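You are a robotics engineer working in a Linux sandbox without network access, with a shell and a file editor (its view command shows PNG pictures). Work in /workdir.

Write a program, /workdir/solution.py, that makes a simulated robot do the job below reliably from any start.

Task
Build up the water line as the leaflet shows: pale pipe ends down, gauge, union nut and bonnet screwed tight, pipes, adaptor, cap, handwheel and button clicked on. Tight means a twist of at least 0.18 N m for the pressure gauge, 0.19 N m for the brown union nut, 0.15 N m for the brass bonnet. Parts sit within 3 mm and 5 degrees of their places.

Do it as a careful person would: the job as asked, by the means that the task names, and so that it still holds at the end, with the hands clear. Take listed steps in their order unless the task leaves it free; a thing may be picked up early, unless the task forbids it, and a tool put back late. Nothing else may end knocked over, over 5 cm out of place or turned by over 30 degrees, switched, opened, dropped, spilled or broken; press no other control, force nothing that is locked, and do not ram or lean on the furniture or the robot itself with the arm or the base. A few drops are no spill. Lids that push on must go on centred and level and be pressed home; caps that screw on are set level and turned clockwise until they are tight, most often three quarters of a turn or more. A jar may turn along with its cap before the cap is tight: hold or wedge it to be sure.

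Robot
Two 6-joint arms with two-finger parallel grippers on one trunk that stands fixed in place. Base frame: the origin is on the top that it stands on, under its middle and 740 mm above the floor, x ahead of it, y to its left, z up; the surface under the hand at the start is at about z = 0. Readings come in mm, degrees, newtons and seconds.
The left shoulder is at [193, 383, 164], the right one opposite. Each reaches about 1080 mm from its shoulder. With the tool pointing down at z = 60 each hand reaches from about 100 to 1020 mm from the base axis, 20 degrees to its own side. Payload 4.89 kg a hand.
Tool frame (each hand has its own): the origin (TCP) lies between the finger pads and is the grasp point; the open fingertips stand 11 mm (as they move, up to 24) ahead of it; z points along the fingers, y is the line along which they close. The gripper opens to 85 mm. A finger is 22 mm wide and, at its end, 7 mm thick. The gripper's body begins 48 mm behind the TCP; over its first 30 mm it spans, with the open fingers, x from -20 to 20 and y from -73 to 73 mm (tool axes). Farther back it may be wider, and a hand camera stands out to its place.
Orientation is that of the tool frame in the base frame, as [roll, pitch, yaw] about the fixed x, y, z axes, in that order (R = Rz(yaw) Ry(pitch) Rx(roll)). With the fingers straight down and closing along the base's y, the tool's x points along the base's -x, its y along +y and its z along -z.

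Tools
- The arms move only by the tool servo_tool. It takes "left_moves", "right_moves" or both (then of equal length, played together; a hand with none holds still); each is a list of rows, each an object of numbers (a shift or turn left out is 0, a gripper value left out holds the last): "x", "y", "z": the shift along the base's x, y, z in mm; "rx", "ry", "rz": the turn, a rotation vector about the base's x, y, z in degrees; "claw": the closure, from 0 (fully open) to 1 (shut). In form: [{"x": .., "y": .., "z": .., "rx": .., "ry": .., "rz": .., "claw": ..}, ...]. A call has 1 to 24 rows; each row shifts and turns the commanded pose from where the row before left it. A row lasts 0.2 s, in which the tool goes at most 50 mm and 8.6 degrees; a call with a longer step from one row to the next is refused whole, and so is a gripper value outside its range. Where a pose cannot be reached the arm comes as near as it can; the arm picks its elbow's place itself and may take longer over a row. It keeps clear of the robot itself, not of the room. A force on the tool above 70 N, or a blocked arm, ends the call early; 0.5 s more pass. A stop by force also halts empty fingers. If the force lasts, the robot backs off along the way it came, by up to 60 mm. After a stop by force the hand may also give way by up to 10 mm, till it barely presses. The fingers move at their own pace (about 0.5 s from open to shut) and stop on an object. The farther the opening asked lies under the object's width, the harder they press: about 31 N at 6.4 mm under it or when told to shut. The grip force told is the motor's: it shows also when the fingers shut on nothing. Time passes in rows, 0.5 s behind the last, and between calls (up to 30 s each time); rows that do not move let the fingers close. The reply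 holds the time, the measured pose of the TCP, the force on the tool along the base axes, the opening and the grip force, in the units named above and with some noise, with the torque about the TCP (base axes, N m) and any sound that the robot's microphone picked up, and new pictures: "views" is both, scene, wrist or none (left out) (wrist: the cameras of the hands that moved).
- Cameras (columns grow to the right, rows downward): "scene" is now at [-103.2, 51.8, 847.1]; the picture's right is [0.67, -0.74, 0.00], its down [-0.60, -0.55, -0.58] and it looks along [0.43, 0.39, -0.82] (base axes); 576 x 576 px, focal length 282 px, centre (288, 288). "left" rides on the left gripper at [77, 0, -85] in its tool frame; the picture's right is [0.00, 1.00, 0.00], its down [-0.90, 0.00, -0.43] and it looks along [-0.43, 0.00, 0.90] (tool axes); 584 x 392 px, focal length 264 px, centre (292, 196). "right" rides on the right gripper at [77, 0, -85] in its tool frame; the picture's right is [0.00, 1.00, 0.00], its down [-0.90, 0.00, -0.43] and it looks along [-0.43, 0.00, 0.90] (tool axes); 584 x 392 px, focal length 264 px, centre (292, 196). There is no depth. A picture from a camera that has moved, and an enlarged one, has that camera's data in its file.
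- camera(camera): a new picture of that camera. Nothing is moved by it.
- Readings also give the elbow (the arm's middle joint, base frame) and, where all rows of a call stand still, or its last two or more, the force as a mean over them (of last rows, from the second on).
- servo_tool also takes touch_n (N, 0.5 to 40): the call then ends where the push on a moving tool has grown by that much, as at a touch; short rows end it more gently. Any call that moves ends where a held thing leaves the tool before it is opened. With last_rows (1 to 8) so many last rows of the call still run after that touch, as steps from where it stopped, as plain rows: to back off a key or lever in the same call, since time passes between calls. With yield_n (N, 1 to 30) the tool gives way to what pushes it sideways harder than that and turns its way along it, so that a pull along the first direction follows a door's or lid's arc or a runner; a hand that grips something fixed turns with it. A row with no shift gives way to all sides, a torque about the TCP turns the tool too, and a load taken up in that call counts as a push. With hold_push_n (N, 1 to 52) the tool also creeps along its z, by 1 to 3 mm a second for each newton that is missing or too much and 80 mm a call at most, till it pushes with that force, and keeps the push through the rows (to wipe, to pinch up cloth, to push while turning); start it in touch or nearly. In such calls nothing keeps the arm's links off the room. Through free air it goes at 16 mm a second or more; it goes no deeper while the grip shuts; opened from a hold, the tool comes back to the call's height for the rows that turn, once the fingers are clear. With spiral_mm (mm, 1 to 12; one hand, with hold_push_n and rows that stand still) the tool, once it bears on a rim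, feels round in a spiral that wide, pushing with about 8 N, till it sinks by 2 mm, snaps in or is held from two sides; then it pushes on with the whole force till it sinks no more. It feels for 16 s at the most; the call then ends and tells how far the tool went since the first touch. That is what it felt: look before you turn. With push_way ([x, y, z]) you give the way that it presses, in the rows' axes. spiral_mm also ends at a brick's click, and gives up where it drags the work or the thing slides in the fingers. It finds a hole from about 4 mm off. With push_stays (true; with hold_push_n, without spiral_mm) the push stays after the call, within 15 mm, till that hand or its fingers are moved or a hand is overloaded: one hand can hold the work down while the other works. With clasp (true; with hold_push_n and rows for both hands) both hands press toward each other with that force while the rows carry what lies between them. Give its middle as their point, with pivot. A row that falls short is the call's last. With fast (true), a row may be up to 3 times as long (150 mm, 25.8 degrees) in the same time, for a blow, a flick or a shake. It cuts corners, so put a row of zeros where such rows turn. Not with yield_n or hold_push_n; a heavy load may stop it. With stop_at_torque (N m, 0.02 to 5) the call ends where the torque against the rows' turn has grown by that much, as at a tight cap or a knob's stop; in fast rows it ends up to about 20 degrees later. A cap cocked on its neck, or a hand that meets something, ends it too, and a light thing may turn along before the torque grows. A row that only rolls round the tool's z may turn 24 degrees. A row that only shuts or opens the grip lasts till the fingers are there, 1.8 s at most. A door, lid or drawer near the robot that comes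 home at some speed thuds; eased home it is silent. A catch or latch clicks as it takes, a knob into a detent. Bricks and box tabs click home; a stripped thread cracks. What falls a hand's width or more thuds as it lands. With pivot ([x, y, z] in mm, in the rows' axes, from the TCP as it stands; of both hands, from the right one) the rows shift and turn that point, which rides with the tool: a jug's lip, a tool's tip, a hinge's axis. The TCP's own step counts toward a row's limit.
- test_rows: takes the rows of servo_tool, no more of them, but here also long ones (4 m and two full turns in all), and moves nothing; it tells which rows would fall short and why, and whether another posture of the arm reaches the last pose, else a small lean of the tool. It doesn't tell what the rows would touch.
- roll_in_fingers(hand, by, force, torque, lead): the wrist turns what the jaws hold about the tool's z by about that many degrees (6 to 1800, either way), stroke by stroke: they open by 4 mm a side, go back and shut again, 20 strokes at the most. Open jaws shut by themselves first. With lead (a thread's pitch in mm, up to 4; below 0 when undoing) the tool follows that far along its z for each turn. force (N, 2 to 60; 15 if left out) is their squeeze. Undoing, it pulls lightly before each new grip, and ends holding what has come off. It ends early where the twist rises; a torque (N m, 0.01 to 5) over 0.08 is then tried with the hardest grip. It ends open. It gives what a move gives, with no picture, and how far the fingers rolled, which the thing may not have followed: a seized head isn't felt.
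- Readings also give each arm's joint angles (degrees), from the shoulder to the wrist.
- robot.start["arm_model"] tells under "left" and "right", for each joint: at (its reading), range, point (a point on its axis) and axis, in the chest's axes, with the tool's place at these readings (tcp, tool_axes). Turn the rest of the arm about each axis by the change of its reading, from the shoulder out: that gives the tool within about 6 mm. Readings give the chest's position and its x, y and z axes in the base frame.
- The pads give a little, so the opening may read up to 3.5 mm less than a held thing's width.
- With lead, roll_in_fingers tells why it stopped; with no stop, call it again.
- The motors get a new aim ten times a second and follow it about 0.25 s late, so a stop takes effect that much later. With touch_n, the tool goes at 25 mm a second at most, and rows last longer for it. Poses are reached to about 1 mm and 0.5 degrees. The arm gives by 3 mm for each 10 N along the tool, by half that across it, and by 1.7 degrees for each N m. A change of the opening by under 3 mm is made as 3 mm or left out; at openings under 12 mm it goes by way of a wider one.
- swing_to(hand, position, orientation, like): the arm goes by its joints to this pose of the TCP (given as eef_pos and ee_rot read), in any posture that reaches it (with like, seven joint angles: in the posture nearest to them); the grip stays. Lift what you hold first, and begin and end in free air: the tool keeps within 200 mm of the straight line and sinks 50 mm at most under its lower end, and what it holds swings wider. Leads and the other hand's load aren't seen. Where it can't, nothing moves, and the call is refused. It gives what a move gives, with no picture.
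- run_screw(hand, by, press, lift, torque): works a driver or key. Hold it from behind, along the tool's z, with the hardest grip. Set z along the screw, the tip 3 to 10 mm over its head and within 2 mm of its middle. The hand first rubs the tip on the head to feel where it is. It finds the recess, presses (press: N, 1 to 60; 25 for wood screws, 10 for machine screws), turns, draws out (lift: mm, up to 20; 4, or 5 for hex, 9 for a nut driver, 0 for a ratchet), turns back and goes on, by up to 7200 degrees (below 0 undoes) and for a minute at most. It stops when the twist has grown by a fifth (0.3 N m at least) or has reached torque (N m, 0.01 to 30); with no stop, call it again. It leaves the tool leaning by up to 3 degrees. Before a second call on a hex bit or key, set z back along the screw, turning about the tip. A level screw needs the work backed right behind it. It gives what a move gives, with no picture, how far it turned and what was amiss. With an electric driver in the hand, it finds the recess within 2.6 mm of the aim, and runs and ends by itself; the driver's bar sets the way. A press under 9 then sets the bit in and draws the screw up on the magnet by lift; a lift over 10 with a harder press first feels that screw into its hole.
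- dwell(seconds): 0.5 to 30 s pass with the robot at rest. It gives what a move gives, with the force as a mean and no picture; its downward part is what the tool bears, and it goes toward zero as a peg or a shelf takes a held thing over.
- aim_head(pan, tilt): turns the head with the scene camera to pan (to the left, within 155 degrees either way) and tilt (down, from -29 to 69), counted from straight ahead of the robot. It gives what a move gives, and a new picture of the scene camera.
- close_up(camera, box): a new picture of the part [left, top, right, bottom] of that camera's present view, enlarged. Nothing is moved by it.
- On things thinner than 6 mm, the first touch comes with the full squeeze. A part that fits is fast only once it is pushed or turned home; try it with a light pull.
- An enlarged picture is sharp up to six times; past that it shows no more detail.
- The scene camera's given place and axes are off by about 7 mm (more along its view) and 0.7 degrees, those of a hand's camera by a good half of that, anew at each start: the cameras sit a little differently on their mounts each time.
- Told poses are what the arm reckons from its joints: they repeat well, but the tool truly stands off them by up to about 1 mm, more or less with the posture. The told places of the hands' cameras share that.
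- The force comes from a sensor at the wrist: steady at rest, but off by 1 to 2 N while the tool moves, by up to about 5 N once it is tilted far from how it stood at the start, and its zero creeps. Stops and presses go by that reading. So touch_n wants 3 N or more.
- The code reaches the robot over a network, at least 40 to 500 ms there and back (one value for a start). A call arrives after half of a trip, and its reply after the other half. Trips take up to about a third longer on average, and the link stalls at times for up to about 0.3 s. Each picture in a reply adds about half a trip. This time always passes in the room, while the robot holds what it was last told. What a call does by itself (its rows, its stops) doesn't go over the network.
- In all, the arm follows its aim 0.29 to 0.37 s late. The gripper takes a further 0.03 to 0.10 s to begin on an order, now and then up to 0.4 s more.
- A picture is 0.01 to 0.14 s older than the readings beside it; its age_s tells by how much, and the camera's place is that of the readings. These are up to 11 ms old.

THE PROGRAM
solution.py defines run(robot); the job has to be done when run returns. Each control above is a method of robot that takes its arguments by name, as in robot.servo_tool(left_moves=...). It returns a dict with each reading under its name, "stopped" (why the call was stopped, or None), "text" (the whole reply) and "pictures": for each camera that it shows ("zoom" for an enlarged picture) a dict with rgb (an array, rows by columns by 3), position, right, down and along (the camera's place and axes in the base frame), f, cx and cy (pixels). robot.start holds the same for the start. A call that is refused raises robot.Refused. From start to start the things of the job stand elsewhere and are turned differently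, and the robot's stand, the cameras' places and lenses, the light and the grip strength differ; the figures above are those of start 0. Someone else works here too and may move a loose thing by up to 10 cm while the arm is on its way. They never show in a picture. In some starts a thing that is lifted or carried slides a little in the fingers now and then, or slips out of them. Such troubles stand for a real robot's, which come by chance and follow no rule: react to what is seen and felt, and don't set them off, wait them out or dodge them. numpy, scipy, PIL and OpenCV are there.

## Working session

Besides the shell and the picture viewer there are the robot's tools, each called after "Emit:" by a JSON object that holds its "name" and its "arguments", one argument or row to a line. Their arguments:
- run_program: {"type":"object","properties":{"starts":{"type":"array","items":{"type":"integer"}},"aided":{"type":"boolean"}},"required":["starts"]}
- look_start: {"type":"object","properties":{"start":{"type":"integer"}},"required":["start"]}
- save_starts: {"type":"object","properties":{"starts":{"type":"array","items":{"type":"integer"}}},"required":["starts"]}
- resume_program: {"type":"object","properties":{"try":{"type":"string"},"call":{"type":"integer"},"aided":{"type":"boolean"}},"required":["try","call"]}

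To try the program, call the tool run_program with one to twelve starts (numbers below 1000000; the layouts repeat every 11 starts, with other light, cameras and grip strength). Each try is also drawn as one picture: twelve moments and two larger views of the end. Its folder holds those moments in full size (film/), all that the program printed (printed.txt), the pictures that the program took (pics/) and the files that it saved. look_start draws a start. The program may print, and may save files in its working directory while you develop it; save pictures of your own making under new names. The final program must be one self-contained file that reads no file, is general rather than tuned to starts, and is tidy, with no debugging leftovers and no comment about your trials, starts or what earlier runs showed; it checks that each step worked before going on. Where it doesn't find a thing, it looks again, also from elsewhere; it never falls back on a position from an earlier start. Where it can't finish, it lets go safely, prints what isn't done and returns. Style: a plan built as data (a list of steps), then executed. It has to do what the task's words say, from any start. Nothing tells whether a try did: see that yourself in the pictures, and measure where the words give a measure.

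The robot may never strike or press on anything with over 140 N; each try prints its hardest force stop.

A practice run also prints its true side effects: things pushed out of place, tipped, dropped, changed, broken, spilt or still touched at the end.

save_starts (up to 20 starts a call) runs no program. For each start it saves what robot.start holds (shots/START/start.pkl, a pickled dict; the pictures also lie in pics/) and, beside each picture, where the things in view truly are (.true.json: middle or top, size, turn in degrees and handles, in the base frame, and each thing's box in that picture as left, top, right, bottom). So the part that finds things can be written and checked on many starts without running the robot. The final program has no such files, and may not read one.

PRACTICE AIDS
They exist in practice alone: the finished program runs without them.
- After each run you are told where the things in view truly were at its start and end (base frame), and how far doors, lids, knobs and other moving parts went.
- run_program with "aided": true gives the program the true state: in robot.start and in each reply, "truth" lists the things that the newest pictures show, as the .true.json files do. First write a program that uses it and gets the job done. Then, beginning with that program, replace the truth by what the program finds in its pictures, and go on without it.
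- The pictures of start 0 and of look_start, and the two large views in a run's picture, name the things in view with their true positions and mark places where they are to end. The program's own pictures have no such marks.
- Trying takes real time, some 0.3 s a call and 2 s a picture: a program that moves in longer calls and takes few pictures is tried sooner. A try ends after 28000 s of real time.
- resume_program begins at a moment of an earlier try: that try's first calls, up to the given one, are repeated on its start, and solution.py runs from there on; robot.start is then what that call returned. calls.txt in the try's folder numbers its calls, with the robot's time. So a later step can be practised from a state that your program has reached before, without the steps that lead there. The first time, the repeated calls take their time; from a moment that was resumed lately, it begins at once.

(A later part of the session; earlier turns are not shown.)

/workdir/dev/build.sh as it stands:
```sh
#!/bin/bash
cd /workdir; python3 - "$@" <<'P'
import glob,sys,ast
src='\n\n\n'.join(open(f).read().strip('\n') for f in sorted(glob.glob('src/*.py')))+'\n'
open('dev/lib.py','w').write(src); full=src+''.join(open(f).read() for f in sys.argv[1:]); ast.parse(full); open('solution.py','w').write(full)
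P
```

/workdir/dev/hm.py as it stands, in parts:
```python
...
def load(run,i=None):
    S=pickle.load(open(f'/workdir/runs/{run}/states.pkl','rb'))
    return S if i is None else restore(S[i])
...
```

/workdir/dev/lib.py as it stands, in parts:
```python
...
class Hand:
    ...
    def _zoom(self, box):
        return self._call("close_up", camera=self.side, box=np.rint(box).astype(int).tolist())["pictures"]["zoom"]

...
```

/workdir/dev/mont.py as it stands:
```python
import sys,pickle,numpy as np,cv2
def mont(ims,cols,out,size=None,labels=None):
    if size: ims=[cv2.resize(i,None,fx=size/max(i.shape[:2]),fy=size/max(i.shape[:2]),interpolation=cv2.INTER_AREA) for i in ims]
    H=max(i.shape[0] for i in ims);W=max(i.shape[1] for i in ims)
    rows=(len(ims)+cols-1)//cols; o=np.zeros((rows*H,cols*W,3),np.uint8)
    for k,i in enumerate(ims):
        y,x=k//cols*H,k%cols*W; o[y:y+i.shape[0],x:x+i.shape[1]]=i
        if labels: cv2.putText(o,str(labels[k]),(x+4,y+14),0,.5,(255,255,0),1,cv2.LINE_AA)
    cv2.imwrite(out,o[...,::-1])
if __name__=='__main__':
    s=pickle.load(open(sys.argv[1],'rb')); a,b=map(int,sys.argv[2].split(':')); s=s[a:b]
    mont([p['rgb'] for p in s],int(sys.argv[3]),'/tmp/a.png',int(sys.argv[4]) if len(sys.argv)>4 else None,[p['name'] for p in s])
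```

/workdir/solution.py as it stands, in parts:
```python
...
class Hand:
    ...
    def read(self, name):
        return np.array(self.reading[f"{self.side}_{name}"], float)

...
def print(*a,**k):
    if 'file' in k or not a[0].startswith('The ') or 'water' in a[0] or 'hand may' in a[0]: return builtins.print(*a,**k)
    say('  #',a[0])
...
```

```bash
cd /workdir; dev/build.sh; rm -rf /tmp/src_039; cp -r src /tmp/src_039; wc -l solution.py; awk 'length>120{print FILENAME": "FNR}' solution.py; python3 - <<'E'
import ast,re,collections
src=open('solution.py').read(); t=ast.parse(src); words=collections.Counter(re.findall(r'[A-Za-z_]\w*',src))
for n in ast.walk(t):
    names=[]
    if isinstance(n,(ast.FunctionDef,ast.ClassDef)): names=[n.name]
    elif isinstance(n,ast.Name) and isinstance(n.ctx,ast.Store): names=[n.id]
    elif isinstance(n,ast.Attribute) and isinstance(n.ctx,ast.Store): names=[n.attr]
    elif isinstance(n,ast.alias): names=[n.asname or n.name]
    elif isinstance(n,ast.arg): names=[n.arg]
    for x in names:
        if words[x]<2: print('unused',x)
for f in ast.walk(t):
    if isinstance(f,ast.FunctionDef):
        st={n.id for n in ast.walk(f) if isinstance(n,ast.Name) and isinstance(n.ctx,ast.Store)}|{a.arg for a in f.args.args}; ld={n.id for n in ast.walk(f) if isinstance(n,ast.Name) and isinstance(n.ctx,ast.Load)}
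        if st-ld-{'_','self'}: print(f.name,st-ld-{'_','self'})
E
grep -nE "open\(|pickle|truth|debug|TODO|start [0-9]|trial|run [0-9]" solution.py | head; grep -n "#" solution.py | grep -v "# -----" | cut -c1-150 | sed 's/  */ /g' | awk -F'#' '{print "#"$2}' | tr '\n' ' ' | cut -c1-3000
```

```text
2293 solution.py
802:            def misfits(trial):
803:                values[free] = trial
807:            def residuals(trial):
808:                misfit = misfits(trial)
810:                return np.r_[25 * softened * np.sqrt(len(seen) / len(misfit)), trial / spread[free]]
# a fit with too little to go on ends in the second # How each material differs from the bench in log(red / green), log(blue / green) and log(brightness): mean, spread # where fingers may hold it: (lowest height, highest height, width); the first is for fitting # the fingertips' height on the part when it is held from above for fitting # how far under its width the jaws are told to shut # whether the grip squashes it # how tall it is with all its parts on # half width, half length and height of the manifold's board # the same of the pipe run on it # of the stands on which the leaflets lean back # the joint values at which the controller would not go on # heights of all that is no part of the job # balls that fill the arm which stands still # the room that is farther ahead and higher than this is not seen, and not entered # the four middle joints with the hand high up, near the shoulder # how much wider than a part the jaws open # from how far the hand looks at a part before it goes in to grip # the greatest slant of the tool # the tool's pose in the part's frame # on the pad: aside, and back from its tip # of this and of all that has to follow # the pose over a bare top in which the part is let go #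 how far over the top that is # the lean to which it then falls # one that will do, in the frame of Shape.resting # the commanded pose, which the hand stands off while it presses # how the camera truly sits, from where it is told to # in how many moves a snap was heard # the bench's hue in this camera # the opening at which the fingers hide least # the camera's height over the bench in a survey # (rating, part, pose) of the loose parts, as last charted # (part, pose) that a close look did not bear out # it may lean on something # the cost of a take that leaves hardly any room # how far a part is drawn at a time # what is in the fingers, and its pose in the tool frame # how many times the asked twist a thread is given # the hand's count of snaps when the present attempt began # "place", "click" or "screw" # what it is lined up with, as it comes down # the part's height over the bench where its joint begins to resist # and where it is home # of a thread # that counts as tight, in N m 
```

```bash
cd /workdir; sed -i 's/def misfits(trial)/def misfits(tried)/; s/values\[free\] = trial/values[free] = tried/; s/def residuals(trial)/def residuals(tried)/; s/misfit = misfits(trial)/misfit = misfits(tried)/; s/, trial \/ spread/, tried \/ spread/' src/50_view.py; dev/build.sh; grep -c trial solution.py; python3 -c "import solution" && md5sum solution.py; rm -rf __pycache__
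```

```text
0
c549a25b248cb7165ad10848eca4c353  solution.py
```

Emit:
{"name": "run_program", "arguments": {
  "starts": [1001,1002,1003,1004]
}}

```text
start 1001: the program ran to its end; ended at 1726 s after 849 calls; force stops 0; side effects: none; picture: runs/040_start1001/film.png
truly, at the start (base frame, mm): orange strainer washer middle [411.0, 508.0, 8.0], turned 0.0 degrees; black union gasket middle [147.0, 696.0, 6.0], turned 123.0 degrees; brown union tail middle [179.0, 589.0, 18.0], turned -28.0 degrees; brass jumper middle [232.0, 317.0, 15.0], turned 106.0 degrees; chrome cover dome middle [61.0, 264.0, 12.0], turned 90.0 degrees; long brown pipe middle [256.0, 608.0, 13.0], turned -121.0 degrees; blue adaptor middle [367.0, 322.0, 17.0], turned -54.0 degrees; brass bonnet middle [367.0, 94.0, 13.0], turned -74.0 degrees; brown union nut middle [222.0, 141.0, 12.0], turned -81.0 degrees; pressure gauge middle [344.0, 712.0, 23.0], turned -81.0 degrees; red handwheel middle [361.0, 197.0, 11.0], turned -62.0 degrees; white test cap middle [525.0, 608.0, 13.0], turned 73.0 degrees; blue index button middle [290.0, 118.0, 7.0], turned -40.0 degrees; red cement tile middle [390.0, -55.0, 8.0], turned -85.0 degrees; blue cement tile middle [390.0, -140.0, 8.0], turned 3.0 degrees; blue cement tile middle [305.0, -55.0, 8.0], turned 94.0 degrees
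truly, at the end (base frame, mm): orange strainer washer middle [290.0, 469.0, 158.0], turned 9.0 degrees; brown union tail middle [290.0, 374.0, 87.0], turned -88.0 degrees; chrome cover dome middle [290.0, 280.0, 76.0], turned 75.0 degrees; long brown pipe middle [290.0, 470.0, 95.0], turned 108.0 degrees; blue adaptor middle [290.0, 470.0, 140.0], turned -6.0 degrees; brown union nut middle [290.0, 375.0, 72.0], turned -12.0 degrees; pressure gauge middle [290.0, 470.0, 176.0], turned -117.0 degrees; short brown pipe middle [290.0, 374.0, 112.0], turned 89.0 degrees; red handwheel middle [290.0, 280.0, 115.0], turned -51.0 degrees; white test cap middle [290.0, 374.0, 133.0], turned 118.0 degrees; blue index button middle [290.0, 280.0, 129.0], turned -9.0 degrees; orange socket tester middle [250.0, 775.0, 35.0], turned -90.0 degrees; white dimmer knob middle [180.0, 770.0, 8.0], turned -90.0 degrees; blue dimmer module middle [180.0, 840.0, 21.0], turned -85.0 degrees; white cover plate middle [335.0, 885.0, 6.0], turned -95.0 degrees; white switch module middle [180.0, 920.0, 15.0], turned -96.0 degrees
The brass jumper sits within 0.2 mm and 0.4 degrees.
The black union gasket sits within 0.4 mm and 0.1 degrees.
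The long brown pipe has clicked on.
The long brown pipe sits within 0.4 mm and 0.5 degrees.
The brass bonnet is tight, at 0.24 N m.
The brass bonnet sits within 1.1 mm and 0.9 degrees.
The brown union tail sits within 0.5 mm and 0.1 degrees.
The blue adaptor has clicked on.
The blue adaptor sits within 0.6 mm and 0.3 degrees.
The chrome cover dome sits within 0.5 mm and 0.1 degrees.
The brown union nut is tight, at 0.32 N m.
The brown union nut sits within 0.3 mm and 0.3 degrees.
The orange strainer washer sits within 0.8 mm and 1.0 degrees.
The pressure gauge is tight, at 0.30 N m.
The pressure gauge sits within 0.8 mm and 0.3 degrees.
The red handwheel has clicked on.
The red handwheel sits within 0.2 mm and 0.1 degrees.
The short brown pipe has clicked on.
The short brown pipe sits within 1.1 mm and 1.0 degrees.
The blue index button has clicked on.
The blue index button sits within 0.2 mm and 0.2 degrees.
The white test cap has clicked on.
The white test cap sits within 0.6 mm and 0.3 degrees.
The water line is built.

start 1002: the program ran to its end; ended at 1882 s after 753 calls; force stops 0; side effects: none; picture: runs/040_start1002/film.png
truly, at the start (base frame, mm): orange strainer washer middle [276.0, 2.0, 8.0], turned -152.0 degrees; black union gasket middle [150.0, -320.0, 6.0], turned 3.0 degrees; brown union tail middle [206.0, -276.0, 18.0], turned 173.0 degrees; brass jumper middle [516.0, -544.0, 15.0], turned -32.0 degrees; chrome cover dome middle [433.0, -477.0, 12.0], turned -3.0 degrees; long brown pipe middle [244.0, -218.0, 13.0], turned 174.0 degrees; blue adaptor middle [364.0, 103.0, 17.0], turned -6.0 degrees; brass bonnet middle [239.0, -348.0, 13.0], turned 88.0 degrees; brown union nut middle [289.0, -459.0, 12.0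], turned -53.0 degrees; pressure gauge middle [281.0, -64.0, 23.0], turned -1.0 degrees; short brown pipe middle [123.0, -129.0, 13.0], turned 74.0 degrees; red handwheel middle [306.0, -564.0, 11.0], turned 5.0 degrees; white test cap middle [413.0, -150.0, 13.0], turned 119.0 degrees; blue index button middle [456.0, -418.0, 7.0], turned 9.0 degrees; leaflet middle [607.0, -266.0, 133.0], turned -90.0 degrees; green cross spacer middle [260.0, -745.0, 13.0], turned -78.0 degrees
truly, at the end (base frame, mm): brown union tail middle [340.0, -276.0, 87.0], turned 111.0 degrees; chrome cover dome middle [340.0, -370.0, 76.0], turned 15.0 degrees; long brown pipe middle [340.0, -180.0, 95.0], turned -77.0 degrees; blue adaptor middle [340.0, -180.0, 140.0], turned 72.0 degrees; brass bonnet middle [340.0, -370.0, 90.0], turned 143.0 degrees; brown union nut middle [340.0, -275.0, 72.0], turned 1.0 degrees; pressure gauge middle [341.0, -180.0, 176.0], turned -43.0 degrees; short brown pipe middle [340.0, -276.0, 112.0], turned -28.0 degrees; red handwheel middle [340.0, -370.0, 115.0], turned 51.0 degrees; white test cap middle [340.0, -276.0, 133.0], turned 29.0 degrees; blue index button middle [340.0, -370.0, 129.0], turned 7.0 degrees; green cross spacer middle [260.0, -745.0, 13.0], turned -78.0 degrees; green cross spacer middle [260.0, -805.0, 13.0], turned -90.0 degrees; red cement tile middle [355.0, -790.0, 8.0], turned 177.0 degrees; green cross spacer middle [260.0, -685.0, 13.0], turned -66.0 degrees; blue cement tile middle [355.0, -705.0, 8.0], turned 94.0 degrees
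The brass jumper sits within 1.9 mm and 0.2 degrees.
The black union gasket sits within 0.7 mm and 0.3 degrees.
The long brown pipe has clicked on.
The long brown pipe sits within 0.6 mm and 0.3 degrees.
The brass bonnet is tight, at 0.24 N m.
The brass bonnet sits within 0.7 mm and 0.6 degrees.
The brown union tail sits within 1.4 mm and 0.2 degrees.
The blue adaptor has clicked on.
The blue adaptor sits within 0.5 mm and 0.4 degrees.
The chrome cover dome sits within 0.8 mm and 0.6 degrees.
The brown union nut is tight, at 0.31 N m.
The brown union nut sits within 0.6 mm and 0.2 degrees.
The orange strainer washer sits within 1.3 mm and 1.3 degrees.
The pressure gauge is tight, at 0.36 N m.
The pressure gauge sits within 0.8 mm and 0.5 degrees.
The red handwheel has clicked on.
The red handwheel sits within 0.3 mm and 0.3 degrees.
The short brown pipe has clicked on.
The short brown pipe sits within 1.5 mm and 1.2 degrees.
The blue index button has clicked on.
The blue index button sits within 0.6 mm and 0.3 degrees.
The white test cap has clicked on.
The white test cap sits within 0.3 mm and 0.3 degrees.
The water line is built.

start 1003: the program ran to its end; ended at 1861 s after 965 calls; force stops 0; side effects: none; picture: runs/040_start1003/film.png
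truly, at the start (base frame, mm): orange strainer washer middle [433.0, 422.0, 8.0], turned 84.0 degrees; black union gasket middle [247.0, 202.0, 6.0], turned -83.0 degrees; brown union tail middle [150.0, 290.0, 18.0], turned 38.0 degrees; brass jumper middle [450.0, 346.0, 15.0], turned 103.0 degrees; chrome cover dome middle [238.0, 288.0, 12.0], turned -12.0 degrees; long brown pipe middle [391.0, 619.0, 13.0], turned -56.0 degrees; blue adaptor middle [401.0, 493.0, 17.0], turned -155.0 degrees; brass bonnet middle [268.0, 117.0, 13.0], turned 101.0 degrees; brown union nut middle [239.0, 461.0, 12.0], turned -41.0 degrees; pressure gauge middle [295.0, 601.0, 23.0], turned 128.0 degrees; short brown pipe middle [422.0, 249.0, 13.0], turned 14.0 degrees; red handwheel middle [353.0, 132.0, 11.0], turned 1.0 degrees; white test cap middle [225.0, 621.0, 13.0], turned -84.0 degrees; blue index button middle [404.0, 377.0, 7.0], turned 155.0 degrees; white cover plate middle [385.0, 835.0, 6.0], turned -95.0 degrees; red cement tile middle [440.0, -105.0, 8.0], turned -85.0 degrees
truly, at the end (base frame, mm): brown union tail middle [340.0, 324.0, 87.0], turned 68.0 degrees; chrome cover dome middle [339.0, 230.0, 76.0], turned 4.0 degrees; long brown pipe middle [340.0, 420.0, 95.0], turned 132.0 degrees; blue adaptor middle [340.0, 420.0, 140.0], turned -25.0 degrees; brown union nut middle [340.0, 325.0, 72.0], turned -57.0 degrees; pressure gauge middle [340.0, 420.0, 176.0], turned 72.0 degrees; short brown pipe middle [340.0, 324.0, 112.0], turned 72.0 degrees; red handwheel middle [340.0, 230.0, 115.0], turned 16.0 degrees; white test cap middle [340.0, 324.0, 133.0], turned -159.0 degrees; orange socket tester middle [300.0, 725.0, 35.0], turned -90.0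 degrees; blue dimmer module middle [230.0, 790.0, 21.0], turned -85.0 degrees; white dimmer knob middle [230.0, 720.0, 8.0], turned -90.0 degrees; white switch module middle [230.0, 870.0, 15.0], turned -96.0 degrees; white cover plate middle [385.0, 835.0, 6.0], turned -95.0 degrees
The brass jumper sits within 0.8 mm and 0.2 degrees.
The black union gasket sits within 0.4 mm and 0.2 degrees.
The long brown pipe has clicked on.
The long brown pipe sits within 0.4 mm and 0.3 degrees.
The brass bonnet is tight, at 0.26 N m.
The brass bonnet sits within 0.4 mm and 0.3 degrees.
The brown union tail sits within 0.7 mm and 0.2 degrees.
The blue adaptor has clicked on.
The blue adaptor sits within 0.6 mm and 0.9 degrees.
The chrome cover dome sits within 1.0 mm and 0.2 degrees.
The brown union nut is tight, at 0.31 N m.
The brown union nut sits within 0.3 mm and 0.0 degrees.
The orange strainer washer sits within 0.7 mm and 0.8 degrees.
The pressure gauge is tight, at 0.35 N m.
The pressure gauge sits within 0.8 mm and 0.6 degrees.
The red handwheel has clicked on.
The red handwheel sits within 0.1 mm and 0.1 degrees.
Looking again: the move stopped in row 5 (left hand): the held thing left the tool.
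The short brown pipe has clicked on.
The short brown pipe sits within 1.0 mm and 0.9 degrees.
The blue index button has clicked on.
The blue index button sits within 0.2 mm and 0.2 degrees.
The white test cap has clicked on.
The white test cap sits within 0.6 mm and 0.1 degrees.
The water line is built.

start 1004: the program ran to its end; ended at 1642 s after 794 calls; force stops 0; side effects: none; picture: runs/040_start1004/film.png
truly, at the start (base frame, mm): orange strainer washer middle [455.0, 592.0, 8.0], turned 113.0 degrees; black union gasket middle [148.0, 701.0, 6.0], turned -169.0 degrees; brown union tail middle [259.0, 472.0, 18.0], turned -50.0 degrees; brass jumper middle [429.0, 325.0, 15.0], turned 18.0 degrees; chrome cover dome middle [363.0, 152.0, 12.0], turned 156.0 degrees; long brown pipe middle [162.0, 565.0, 13.0], turned -80.0 degrees; blue adaptor middle [280.0, 622.0, 17.0], turned 104.0 degrees; brass bonnet middle [241.0, 331.0, 13.0], turned 24.0 degrees; brown union nut middle [420.0, 430.0, 12.0], turned -82.0 degrees; pressure gauge middle [335.0, 703.0, 23.0], turned 38.0 degrees; short brown pipe middle [516.0, 672.0, 13.0], turned 165.0 degrees; red handwheel middle [388.0, 244.0, 11.0], turned 34.0 degrees; white test cap middle [396.0, 795.0, 13.0], turned -67.0 degrees; blue index button middle [141.0, 224.0, 7.0], turned -123.0 degrees; blue dimmer module middle [230.0, 890.0, 21.0], turned -85.0 degrees; white switch module middle [230.0, 970.0, 15.0], turned -96.0 degrees
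truly, at the end (base frame, mm): orange strainer washer middle [340.0, 520.0, 158.0], turned 52.0 degrees; black union gasket middle [340.0, 425.0, 69.0], turned 115.0 degrees; brown union tail middle [341.0, 425.0, 87.0], turned -97.0 degrees; chrome cover dome middle [340.0, 331.0, 76.0], turned -174.0 degrees; long brown pipe middle [340.0, 520.0, 95.0], turned 87.0 degrees; blue adaptor middle [340.0, 520.0, 140.0], turned 124.0 degrees; brass bonnet middle [340.0, 330.0, 90.0], turned -162.0 degrees; brown union nut middle [340.0, 425.0, 72.0], turned -73.0 degrees; pressure gauge middle [339.0, 520.0, 176.0], turned 9.0 degrees; short brown pipe middle [341.0, 425.0, 112.0], turned -65.0 degrees; red handwheel middle [340.0, 330.0, 115.0], turned 52.0 degrees; white test cap middle [341.0, 425.0, 133.0], turned -69.0 degrees; blue index button middle [340.0, 330.0, 129.0], turned -47.0 degrees; orange socket tester middle [300.0, 825.0, 35.0], turned -90.0 degrees; white dimmer knob middle [230.0, 820.0, 8.0], turned -90.0 degrees; blue dimmer module middle [230.0, 890.0, 21.0], turned -85.0 degrees
The brass jumper sits within 0.8 mm and 0.5 degrees.
The black union gasket sits within 0.7 mm and 0.2 degrees.
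The long brown pipe has clicked on.
The long brown pipe sits within 0.7 mm and 0.3 degrees.
Looking again: the fingers missed the brass bonnet.
The brass bonnet is tight, at 0.25 N m.
The brass bonnet sits within 0.7 mm and 0.4 degrees.
The brown union tail sits within 1.1 mm and 0.0 degrees.
The blue adaptor has clicked on.
The blue adaptor sits within 0.8 mm and 1.5 degrees.
The chrome cover dome sits within 0.5 mm and 0.3 degrees.
The brown union nut is tight, at 0.30 N m.
The brown union nut sits within 0.7 mm and 0.0 degrees.
The orange strainer washer sits within 0.7 mm and 0.7 degrees.
The pressure gauge is tight, at 0.35 N m.
The pressure gauge sits within 0.2 mm and 0.7 degrees.
The red handwheel has clicked on.
The red handwheel sits within 0.6 mm and 0.3 degrees.
The short brown pipe has clicked on.
The short brown pipe sits within 1.5 mm and 1.1 degrees.
The blue index button has clicked on.
The blue index button sits within 0.7 mm and 0.3 degrees.
The white test cap has clicked on.
The white test cap sits within 1.1 mm and 0.1 degrees.
The water line is built.
```

```bash
cd /workdir; ls runs/040_start1001 runs/040_start1001/film | tr '\n' ' '; python3 -c "
from PIL import Image
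import glob
for f in sorted(glob.glob('runs/040_start1001/film/*.png'))[-3:]+['runs/040_start1001/film.png']: print(f,Image.open(f).size)"
```

```text
runs/040_start1001: calls.txt film film.png pics printed.txt solution.py  runs/040_start1001/film: 00_0s.png 01_50s.png 02_88s.png 03_177s.png 04_278s.png 05_433s.png 06_607s.png 07_833s.png 08_1024s.png 09_1259s.png 10_1474s.png 11_1726s.png runs/040_start1001/film/09_1259s.png (640, 400)
runs/040_start1001/film/10_1474s.png (640, 400)
runs/040_start1001/film/11_1726s.png (640, 400)
runs/040_start1001/film.png (1280, 1000)
```

View /workdir/runs/040_start1003/film.png

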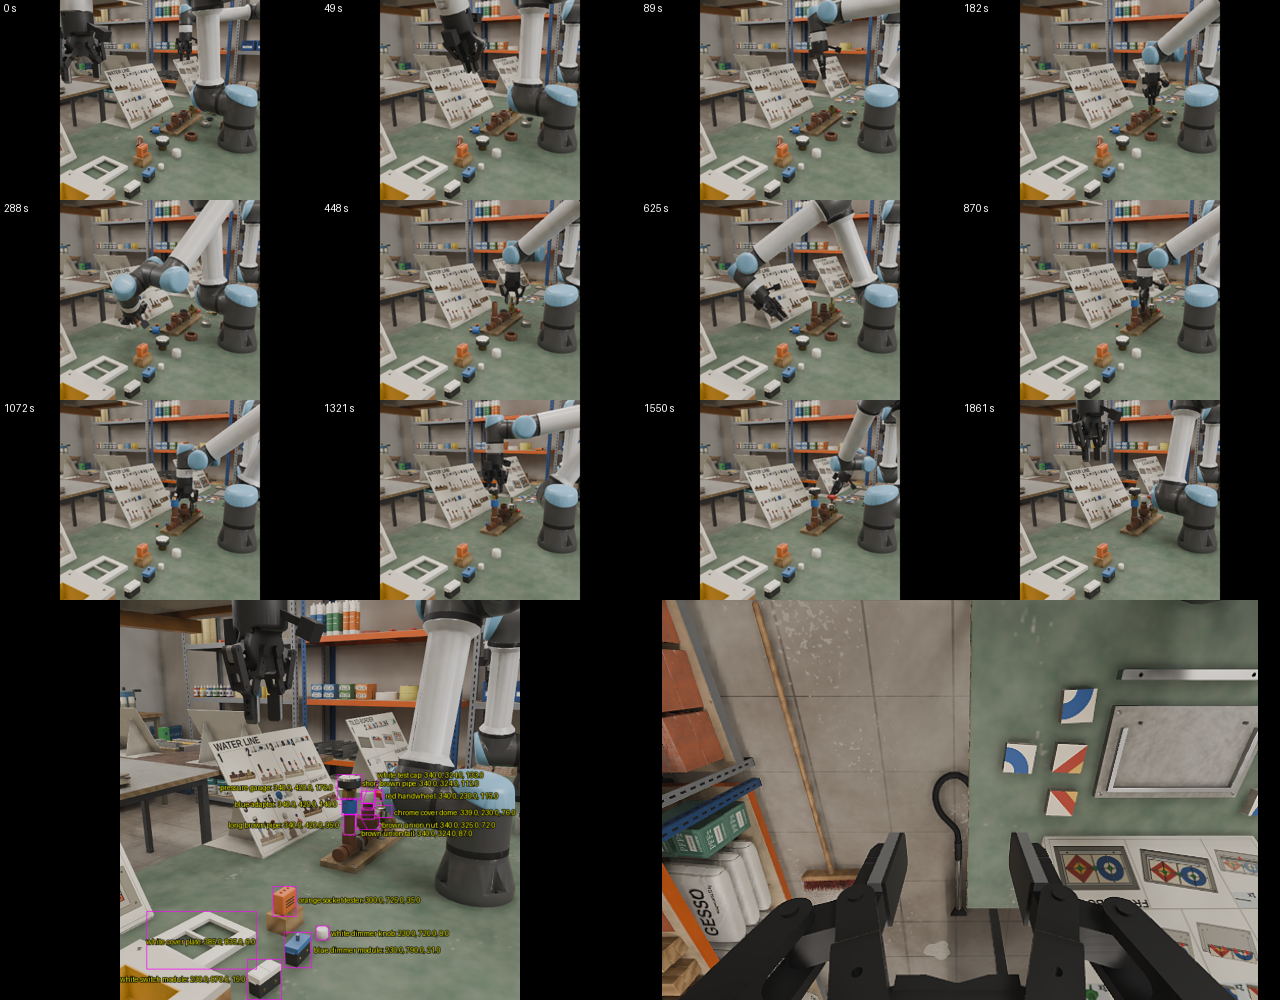

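Emit:
{"name": "run_program", "arguments": {
  "starts": [1005,1006,1007,1008]
}}

```text
start 1005: the program ran to its end; ended at 2012 s after 918 calls; force stops 0; side effects: none; picture: runs/041_start1005/film.png
truly, at the start (base frame, mm): orange strainer washer middle [200.0, 426.0, 8.0], turned 19.0 degrees; black union gasket middle [383.0, 627.0, 6.0], turned -105.0 degrees; brown union tail middle [448.0, 521.0, 18.0], turned -169.0 degrees; brass jumper middle [499.0, 126.0, 15.0], turned -22.0 degrees; chrome cover dome middle [417.0, 343.0, 12.0], turned 93.0 degrees; long brown pipe middle [245.0, 618.0, 13.0], turned -107.0 degrees; blue adaptor middle [312.0, 686.0, 17.0], turned 155.0 degrees; brass bonnet middle [162.0, 341.0, 13.0], turned -5.0 degrees; brown union nut middle [408.0, 209.0, 12.0], turned -40.0 degrees; pressure gauge middle [77.0, 682.0, 23.0], turned -165.0 degrees; short brown pipe middle [249.0, 744.0, 13.0], turned 107.0 degrees; white test cap middle [577.0, 663.0, 13.0], turned 128.0 degrees; blue index button middle [224.0, 325.0, 7.0], turned 114.0 degrees; orange socket tester middle [300.0, 825.0, 35.0], turned -90.0 degrees; white cover plate middle [385.0, 935.0, 6.0], turned -95.0 degrees; blue dimmer module middle [230.0, 890.0, 21.0], turned -85.0 degrees
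truly, at the end (base frame, mm): black union gasket middle [340.0, 425.0, 69.0], turned -134.0 degrees; brown union tail middle [340.0, 426.0, 87.0], turned -165.0 degrees; chrome cover dome middle [340.0, 330.0, 76.0], turned 94.0 degrees; long brown pipe middle [340.0, 520.0, 95.0], turned 94.0 degrees; blue adaptor middle [340.0, 520.0, 140.0], turned -22.0 degrees; brown union nut middle [340.0, 425.0, 72.0], turned 16.0 degrees; pressure gauge middle [340.0, 520.0, 176.0], turned 97.0 degrees; short brown pipe middle [340.0, 426.0, 112.0], turned 49.0 degrees; red handwheel middle [340.0, 330.0, 115.0], turned 152.0 degrees; white test cap middle [340.0, 426.0, 133.0], turned -19.0 degrees; blue index button middle [340.0, 330.0, 129.0], turned 115.0 degrees; orange socket tester middle [300.0, 825.0, 35.0], turned -90.0 degrees; white dimmer knob middle [230.0, 820.0, 8.0], turned -90.0 degrees; blue dimmer module middle [230.0, 890.0, 21.0], turned -85.0 degrees; white cover plate middle [385.0, 935.0, 6.0], turned -95.0 degrees; white switch module middle [230.0, 970.0, 15.0], turned -96.0 degrees
The brass jumper sits within 0.5 mm and 0.2 degrees.
The black union gasket sits within 0.6 mm and 0.1 degrees.
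The long brown pipe has clicked on.
The long brown pipe sits within 0.3 mm and 0.2 degrees.
The brass bonnet is tight, at 0.25 N m.
The brass bonnet sits within 1.0 mm and 1.0 degrees.
The brown union tail sits within 0.3 mm and 0.2 degrees.
The blue adaptor has clicked on.
The blue adaptor sits within 0.6 mm and 0.4 degrees.
The chrome cover dome sits within 0.6 mm and 0.1 degrees.
The brown union nut is tight, at 0.32 N m.
The brown union nut sits within 0.7 mm and 0.0 degrees.
Looking again: the orange strainer washer is not where it was.
The orange strainer washer sits within 1.3 mm and 0.5 degrees.
The pressure gauge is tight, at 0.33 N m.
The pressure gauge sits within 0.9 mm and 0.2 degrees.
The red handwheel has clicked on.
The red handwheel sits within 0.2 mm and 0.4 degrees.
The short brown pipe has clicked on.
The short brown pipe sits within 0.4 mm and 0.8 degrees.
The blue index button has clicked on.
The blue index button sits within 0.3 mm and 0.2 degrees.
The white test cap has clicked on.
The white test cap sits within 0.7 mm and 0.2 degrees.
The water line is built.

start 1006: the program ran to its end; ended at 1892 s after 821 calls; force stops 0; side effects: none; picture: runs/041_start1006/film.png
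truly, at the start (base frame, mm): orange strainer washer middle [475.0, 490.0, 8.0], turned 168.0 degrees; black union gasket middle [403.0, 503.0, 6.0], turned -70.0 degrees; brown union tail middle [344.0, 634.0, 18.0], turned -17.0 degrees; brass jumper middle [407.0, 274.0, 15.0], turned 95.0 degrees; long brown pipe middle [298.0, 744.0, 13.0], turned 79.0 degrees; blue adaptor middle [465.0, 640.0, 17.0], turned 85.0 degrees; brass bonnet middle [518.0, 125.0, 13.0], turned 47.0 degrees; brown union nut middle [263.0, 529.0, 12.0], turned 106.0 degrees; pressure gauge middle [152.0, 650.0, 23.0], turned -35.0 degrees; short brown pipe middle [467.0, 354.0, 13.0], turned -153.0 degrees; red handwheel middle [271.0, 381.0, 11.0], turned -10.0 degrees; white test cap middle [232.0, 636.0, 13.0], turned -93.0 degrees; orange socket tester middle [300.0, 825.0, 35.0], turned -90.0 degrees; red cement tile middle [440.0, -5.0, 8.0], turned -85.0 degrees; white cover plate middle [385.0, 935.0, 6.0], turned -95.0 degrees; blue dimmer module middle [230.0, 890.0, 21.0], turned -85.0 degrees
truly, at the end (base frame, mm): orange strainer washer middle [340.0, 520.0, 158.0], turned -153.0 degrees; black union gasket middle [340.0, 425.0, 69.0], turned 150.0 degrees; brown union tail middle [340.0, 425.0, 87.0], turned -45.0 degrees; chrome cover dome middle [339.0, 330.0, 76.0], turned -77.0 degrees; long brown pipe middle [340.0, 520.0, 95.0], turned 121.0 degrees; blue adaptor middle [340.0, 520.0, 140.0], turned 145.0 degrees; brown union nut middle [340.0, 425.0, 72.0], turned 70.0 degrees; pressure gauge middle [340.0, 520.0, 176.0], turned -116.0 degrees; short brown pipe middle [340.0, 425.0, 112.0], turned 92.0 degrees; red handwheel middle [340.0, 330.0, 115.0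], turned -36.0 degrees; white test cap middle [340.0, 425.0, 133.0], turned -106.0 degrees; blue index button middle [340.0, 330.0, 129.0], turned -123.0 degrees; orange socket tester middle [300.0, 825.0, 35.0], turned -90.0 degrees; white dimmer knob middle [230.0, 820.0, 8.0], turned -90.0 degrees; blue dimmer module middle [230.0, 890.0, 21.0], turned -85.0 degrees; white cover plate middle [385.0, 935.0, 6.0], turned -95.0 degrees
The brass jumper sits within 1.0 mm and 0.2 degrees.
Looking again: the move stopped in row 8 (left hand): the held thing left the tool.
The black union gasket sits within 0.6 mm and 0.5 degrees.
The long brown pipe has clicked on.
The long brown pipe sits within 0.3 mm and 0.1 degrees.
Looking again: the fingers missed the brass bonnet.
The brass bonnet is tight, at 0.25 N m.
The brass bonnet sits within 1.1 mm and 1.0 degrees.
The brown union tail sits within 0.5 mm and 0.1 degrees.
The blue adaptor has clicked on.
The blue adaptor sits within 0.7 mm and 0.8 degrees.
The chrome cover dome sits within 1.1 mm and 0.2 degrees.
The brown union nut is tight, at 0.31 N m.
The brown union nut sits within 0.3 mm and 0.1 degrees.
The orange strainer washer sits within 0.7 mm and 0.7 degrees.
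The pressure gauge is tight, at 0.31 N m.
The pressure gauge sits within 0.7 mm and 0.2 degrees.
The red handwheel has clicked on.
The red handwheel sits within 0.5 mm and 0.2 degrees.
The short brown pipe has clicked on.
The short brown pipe sits within 0.4 mm and 0.6 degrees.
The blue index button has clicked on.
The blue index button sits within 0.7 mm and 0.2 degrees.
The white test cap has clicked on.
The white test cap sits within 0.7 mm and 0.2 degrees.
The water line is built.

start 1007: the program ran to its end; ended at 1787 s after 830 calls; force stops 0; side effects: none; picture: runs/041_start1007/film.png
truly, at the start (base frame, mm): orange strainer washer middle [263.0, 583.0, 8.0], turned -159.0 degrees; black union gasket middle [445.0, 164.0, 6.0], turned -51.0 degrees; brown union tail middle [420.0, 522.0, 18.0], turned 44.0 degrees; brass jumper middle [360.0, 156.0, 15.0], turned -9.0 degrees; chrome cover dome middle [275.0, 87.0, 12.0], turned 12.0 degrees; long brown pipe middle [293.0, 507.0, 13.0], turned 17.0 degrees; blue adaptor middle [414.0, 274.0, 17.0], turned 47.0 degrees; brass bonnet middle [232.0, 387.0, 13.0], turned 150.0 degrees; brown union nut middle [232.0, -2.0, 12.0], turned -58.0 degrees; pressure gauge middle [412.0, 400.0, 23.0], turned 140.0 degrees; short brown pipe middle [163.0, 509.0, 13.0], turned 156.0 degrees; red handwheel middle [195.0, 107.0, 11.0], turned 62.0 degrees; white test cap middle [488.0, 596.0, 13.0], turned -130.0 degrees; blue index button middle [125.0, 226.0, 7.0], turned 84.0 degrees; white switch module middle [230.0, 870.0, 15.0], turned -96.0 degrees; blue dimmer module middle [230.0, 790.0, 21.0], turned -85.0 degrees
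truly, at the end (base frame, mm): orange strainer washer middle [341.0, 420.0, 158.0], turned 4.0 degrees; brown union tail middle [340.0, 324.0, 87.0], turned 14.0 degrees; chrome cover dome middle [341.0, 230.0, 76.0], turned 42.0 degrees; long brown pipe middle [340.0, 420.0, 95.0], turned 12.0 degrees; blue adaptor middle [340.0, 420.0, 140.0], turned 116.0 degrees; brown union nut middle [340.0, 325.0, 72.0], turned 11.0 degrees; pressure gauge middle [340.0, 420.0, 176.0], turned 137.0 degrees; short brown pipe middle [340.0, 324.0, 112.0], turned 152.0 degrees; red handwheel middle [340.0, 230.0, 115.0], turned 91.0 degrees; white test cap middle [340.0, 324.0, 133.0], turned 139.0 degrees; blue index button middle [340.0, 230.0, 129.0], turned 116.0 degrees; orange socket tester middle [300.0, 725.0, 35.0], turned -90.0 degrees; blue dimmer module middle [230.0, 790.0, 21.0], turned -85.0 degrees; white dimmer knob middle [230.0, 720.0, 8.0], turned -90.0 degrees; white switch module middle [230.0, 870.0, 15.0], turned -96.0 degrees; white cover plate middle [385.0, 835.0, 6.0], turned -95.0 degrees
The brass jumper sits within 0.4 mm and 0.2 degrees.
Looking again: the fingers missed the black union gasket.
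The black union gasket sits within 0.5 mm and 0.2 degrees.
The long brown pipe has clicked on.
The long brown pipe sits within 0.6 mm and 0.5 degrees.
Looking again: the fingers met something at the brass bonnet.
The brass bonnet is tight, at 0.25 N m.
The brass bonnet sits within 1.2 mm and 1.3 degrees.
The brown union tail sits within 0.3 mm and 0.2 degrees.
The blue adaptor has clicked on.
The blue adaptor sits within 0.9 mm and 1.3 degrees.
The chrome cover dome sits within 0.9 mm and 0.4 degrees.
The brown union nut is tight, at 0.30 N m.
The brown union nut sits within 0.4 mm and 0.3 degrees.
The orange strainer washer sits within 1.1 mm and 0.4 degrees.
The pressure gauge is tight, at 0.29 N m.
The pressure gauge sits within 0.5 mm and 0.3 degrees.
The red handwheel has clicked on.
The red handwheel sits within 0.2 mm and 0.3 degrees.
The short brown pipe has clicked on.
The short brown pipe sits within 1.2 mm and 1.1 degrees.
The blue index button has clicked on.
The blue index button sits within 0.1 mm and 0.1 degrees.
The white test cap has clicked on.
The white test cap sits within 0.9 mm and 0.3 degrees.
The water line is built.

start 1008: the program ran to its end; ended at 1625 s after 719 calls; force stops 0; side effects: none; picture: runs/041_start1008/film.png
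truly, at the start (base frame, mm): orange strainer washer middle [384.0, 601.0, 8.0], turned 98.0 degrees; brown union tail middle [129.0, 162.0, 18.0], turned 73.0 degrees; brass jumper middle [459.0, 303.0, 15.0], turned 1.0 degrees; chrome cover dome middle [160.0, 360.0, 12.0], turned -100.0 degrees; long brown pipe middle [146.0, 766.0, 13.0], turned -82.0 degrees; blue adaptor middle [247.0, 585.0, 17.0], turned -151.0 degrees; brass bonnet middle [438.0, 386.0, 13.0], turned 10.0 degrees; brown union nut middle [372.0, 147.0, 12.0], turned 127.0 degrees; pressure gauge middle [229.0, 663.0, 23.0], turned -163.0 degrees; short brown pipe middle [473.0, 787.0, 13.0], turned 77.0 degrees; red handwheel middle [166.0, 272.0, 11.0], turned -82.0 degrees; white test cap middle [409.0, 454.0, 13.0], turned -79.0 degrees; blue index button middle [222.0, 207.0, 7.0], turned -52.0 degrees; blue dimmer module middle [230.0, 890.0, 21.0], turned -85.0 degrees; white switch module middle [230.0, 970.0, 15.0], turned -96.0 degrees; orange socket tester middle [300.0, 825.0, 35.0], turned -90.0 degrees
truly, at the end (base frame, mm): orange strainer washer middle [339.0, 520.0, 158.0], turned -148.0 degrees; brown union tail middle [340.0, 426.0, 87.0], turned 148.0 degrees; chrome cover dome middle [340.0, 330.0, 76.0], turned -114.0 degrees; long brown pipe middle [340.0, 520.0, 95.0], turned 73.0 degrees; blue adaptor middle [340.0, 520.0, 140.0], turned 23.0 degrees; brown union nut middle [340.0, 425.0, 72.0], turned 180.0 degrees; pressure gauge middle [340.0, 520.0, 176.0], turned 146.0 degrees; short brown pipe middle [340.0, 426.0, 112.0], turned 18.0 degrees; red handwheel middle [340.0, 330.0, 115.0], turned -68.0 degrees; white test cap middle [340.0, 426.0,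 133.0], turned -93.0 degrees; blue index button middle [340.0, 330.0, 129.0], turned -22.0 degrees; orange socket tester middle [300.0, 825.0, 35.0], turned -90.0 degrees; white dimmer knob middle [230.0, 820.0, 8.0], turned -90.0 degrees; blue dimmer module middle [230.0, 890.0, 21.0], turned -85.0 degrees; white cover plate middle [385.0, 935.0, 6.0], turned -95.0 degrees; white switch module middle [230.0, 970.0, 15.0], turned -96.0 degrees
The brass jumper sits within 0.7 mm and 0.3 degrees.
The black union gasket sits within 0.6 mm and 0.1 degrees.
The long brown pipe has clicked on.
The long brown pipe sits within 0.2 mm and 0.2 degrees.
The brass bonnet is tight, at 0.24 N m.
The brass bonnet sits within 0.9 mm and 1.0 degrees.
The brown union tail sits within 0.9 mm and 0.2 degrees.
The blue adaptor has clicked on.
The blue adaptor sits within 0.5 mm and 0.1 degrees.
The chrome cover dome sits within 0.2 mm and 0.2 degrees.
The brown union nut is tight, at 0.31 N m.
The brown union nut sits within 0.5 mm and 0.2 degrees.
The orange strainer washer sits within 0.8 mm and 0.9 degrees.
The pressure gauge is tight, at 0.40 N m.
The pressure gauge sits within 0.6 mm and 0.3 degrees.
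The red handwheel has clicked on.
The red handwheel sits within 0.2 mm and 0.1 degrees.
The short brown pipe has clicked on.
The short brown pipe sits within 0.4 mm and 0.6 degrees.
The blue index button has clicked on.
The blue index button sits within 0.4 mm and 0.3 degrees.
The white test cap has clicked on.
The white test cap sits within 0.9 mm and 0.1 degrees.
The water line is built.
```

```bash
cd /workdir; ls runs/041_start1007/pics | sed -n '1,6p;200,204p'; ls runs/041_start1007/pics | wc -l; cat runs/041_start1007/pics/$(ls runs/041_start1007/pics | grep json | sed -n 100p); head -3 runs/041_start1007/calls.txt
```

```text
000_left.json
000_left.png
000_right.json
000_right.png
000_scene.json
000_scene.png
188_zoom.png
189_zoom.json
189_zoom.png
190_zoom.json
190_zoom.png
530
{"position": [240.9, -74.8, 449.7], "right": [-0.0025, -0.9407, -0.3391], "down": [-0.996, 0.0328, -0.0835], "along": [0.0896, 0.3375, -0.9371], "f": 528.8, "cx": 584.0, "cy": 392.0, "age_s": 0.023}1 1.2 s servo_tool
2 2.8 s servo_tool
3 4.0 s servo_tool
```

```bash
cd /workdir/dev; cat > miss.py <<'E'
"the last close look before each mid-run survey and the first one after it"
import sys,glob,json,numpy as np,cv2
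from mont import mont
ims=[];lab=[]
for run in sys.argv[1:]:
    F=sorted(glob.glob(f'/workdir/runs/{run}/pics/*_zoom.json'),key=lambda f:int(f.split('/')[-1].split('_')[0])); J=[json.load(open(f)) for f in F]
    high=[abs(j['f']/J[0]['f']-1)<.002 and j['position'][2]>400 for j in J]
    for i in range(1,len(F)):
        if high[i] and not high[i-1]:
            k=next((k for k in range(i,len(F)) if not high[k]),None)
            if k is None or k-i<36: continue
            for m in (i-1,k):
                j=J[m]; ray=np.array(j['along'])+np.array(j['right'])*(292-j['cx'])/j['f']+np.array(j['down'])*(196-j['cy'])/j['f']; p=np.array(j['position']); c=p+ray*(13-p[2])/ray[2]
                print(run,F[m].split('/')[-1],'looks at',c[:2].round()); ims.append(cv2.resize(cv2.imread(F[m][:-4]+'png')[:,60:-60,::-1],None,fx=.6,fy=.6)); lab.append(run[-4:]+(' before' if m<i else ' after'))
mont(ims,4,'/tmp/a.png',labels=lab)
E
python3 miss.py 040_start1004 041_start1006 041_start1007
```

```text
040_start1004 208_zoom.json looks at [240. 327.]
040_start1004 286_zoom.json looks at [203. 382.]
041_start1006 172_zoom.json looks at [334. 533.]
041_start1006 242_zoom.json looks at [407. 566.]
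041_start1006 315_zoom.json looks at [517. 127.]
041_start1006 389_zoom.json looks at [465.  34.]
041_start1007 138_zoom.json looks at [448. 160.]
041_start1007 211_zoom.json looks at [460. 175.]
041_start1007 296_zoom.json looks at [231. 387.]
041_start1007 370_zoom.json looks at [231. 387.]
```

View /tmp/a.png

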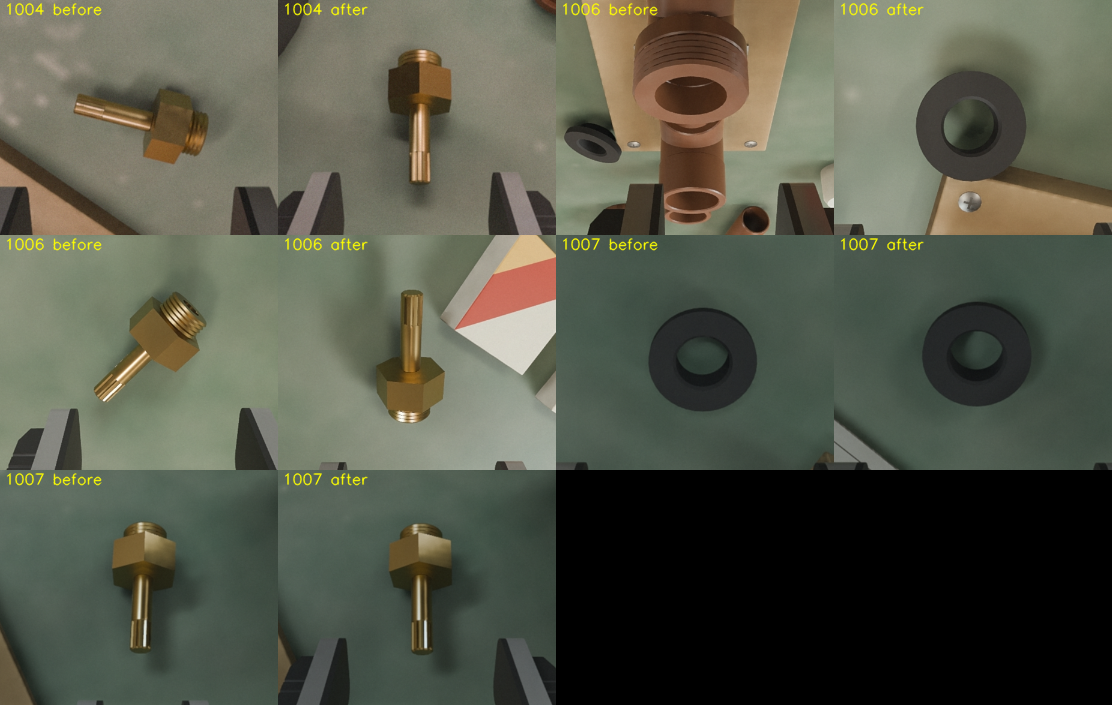

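```bash
cd /workdir; md5sum solution.py; wc -l solution.py; ls
```

```text
c549a25b248cb7165ad10848eca4c353  solution.py
2293 solution.py
dev
lst.py
pics
runs
shots
solution.py
src
start0
```

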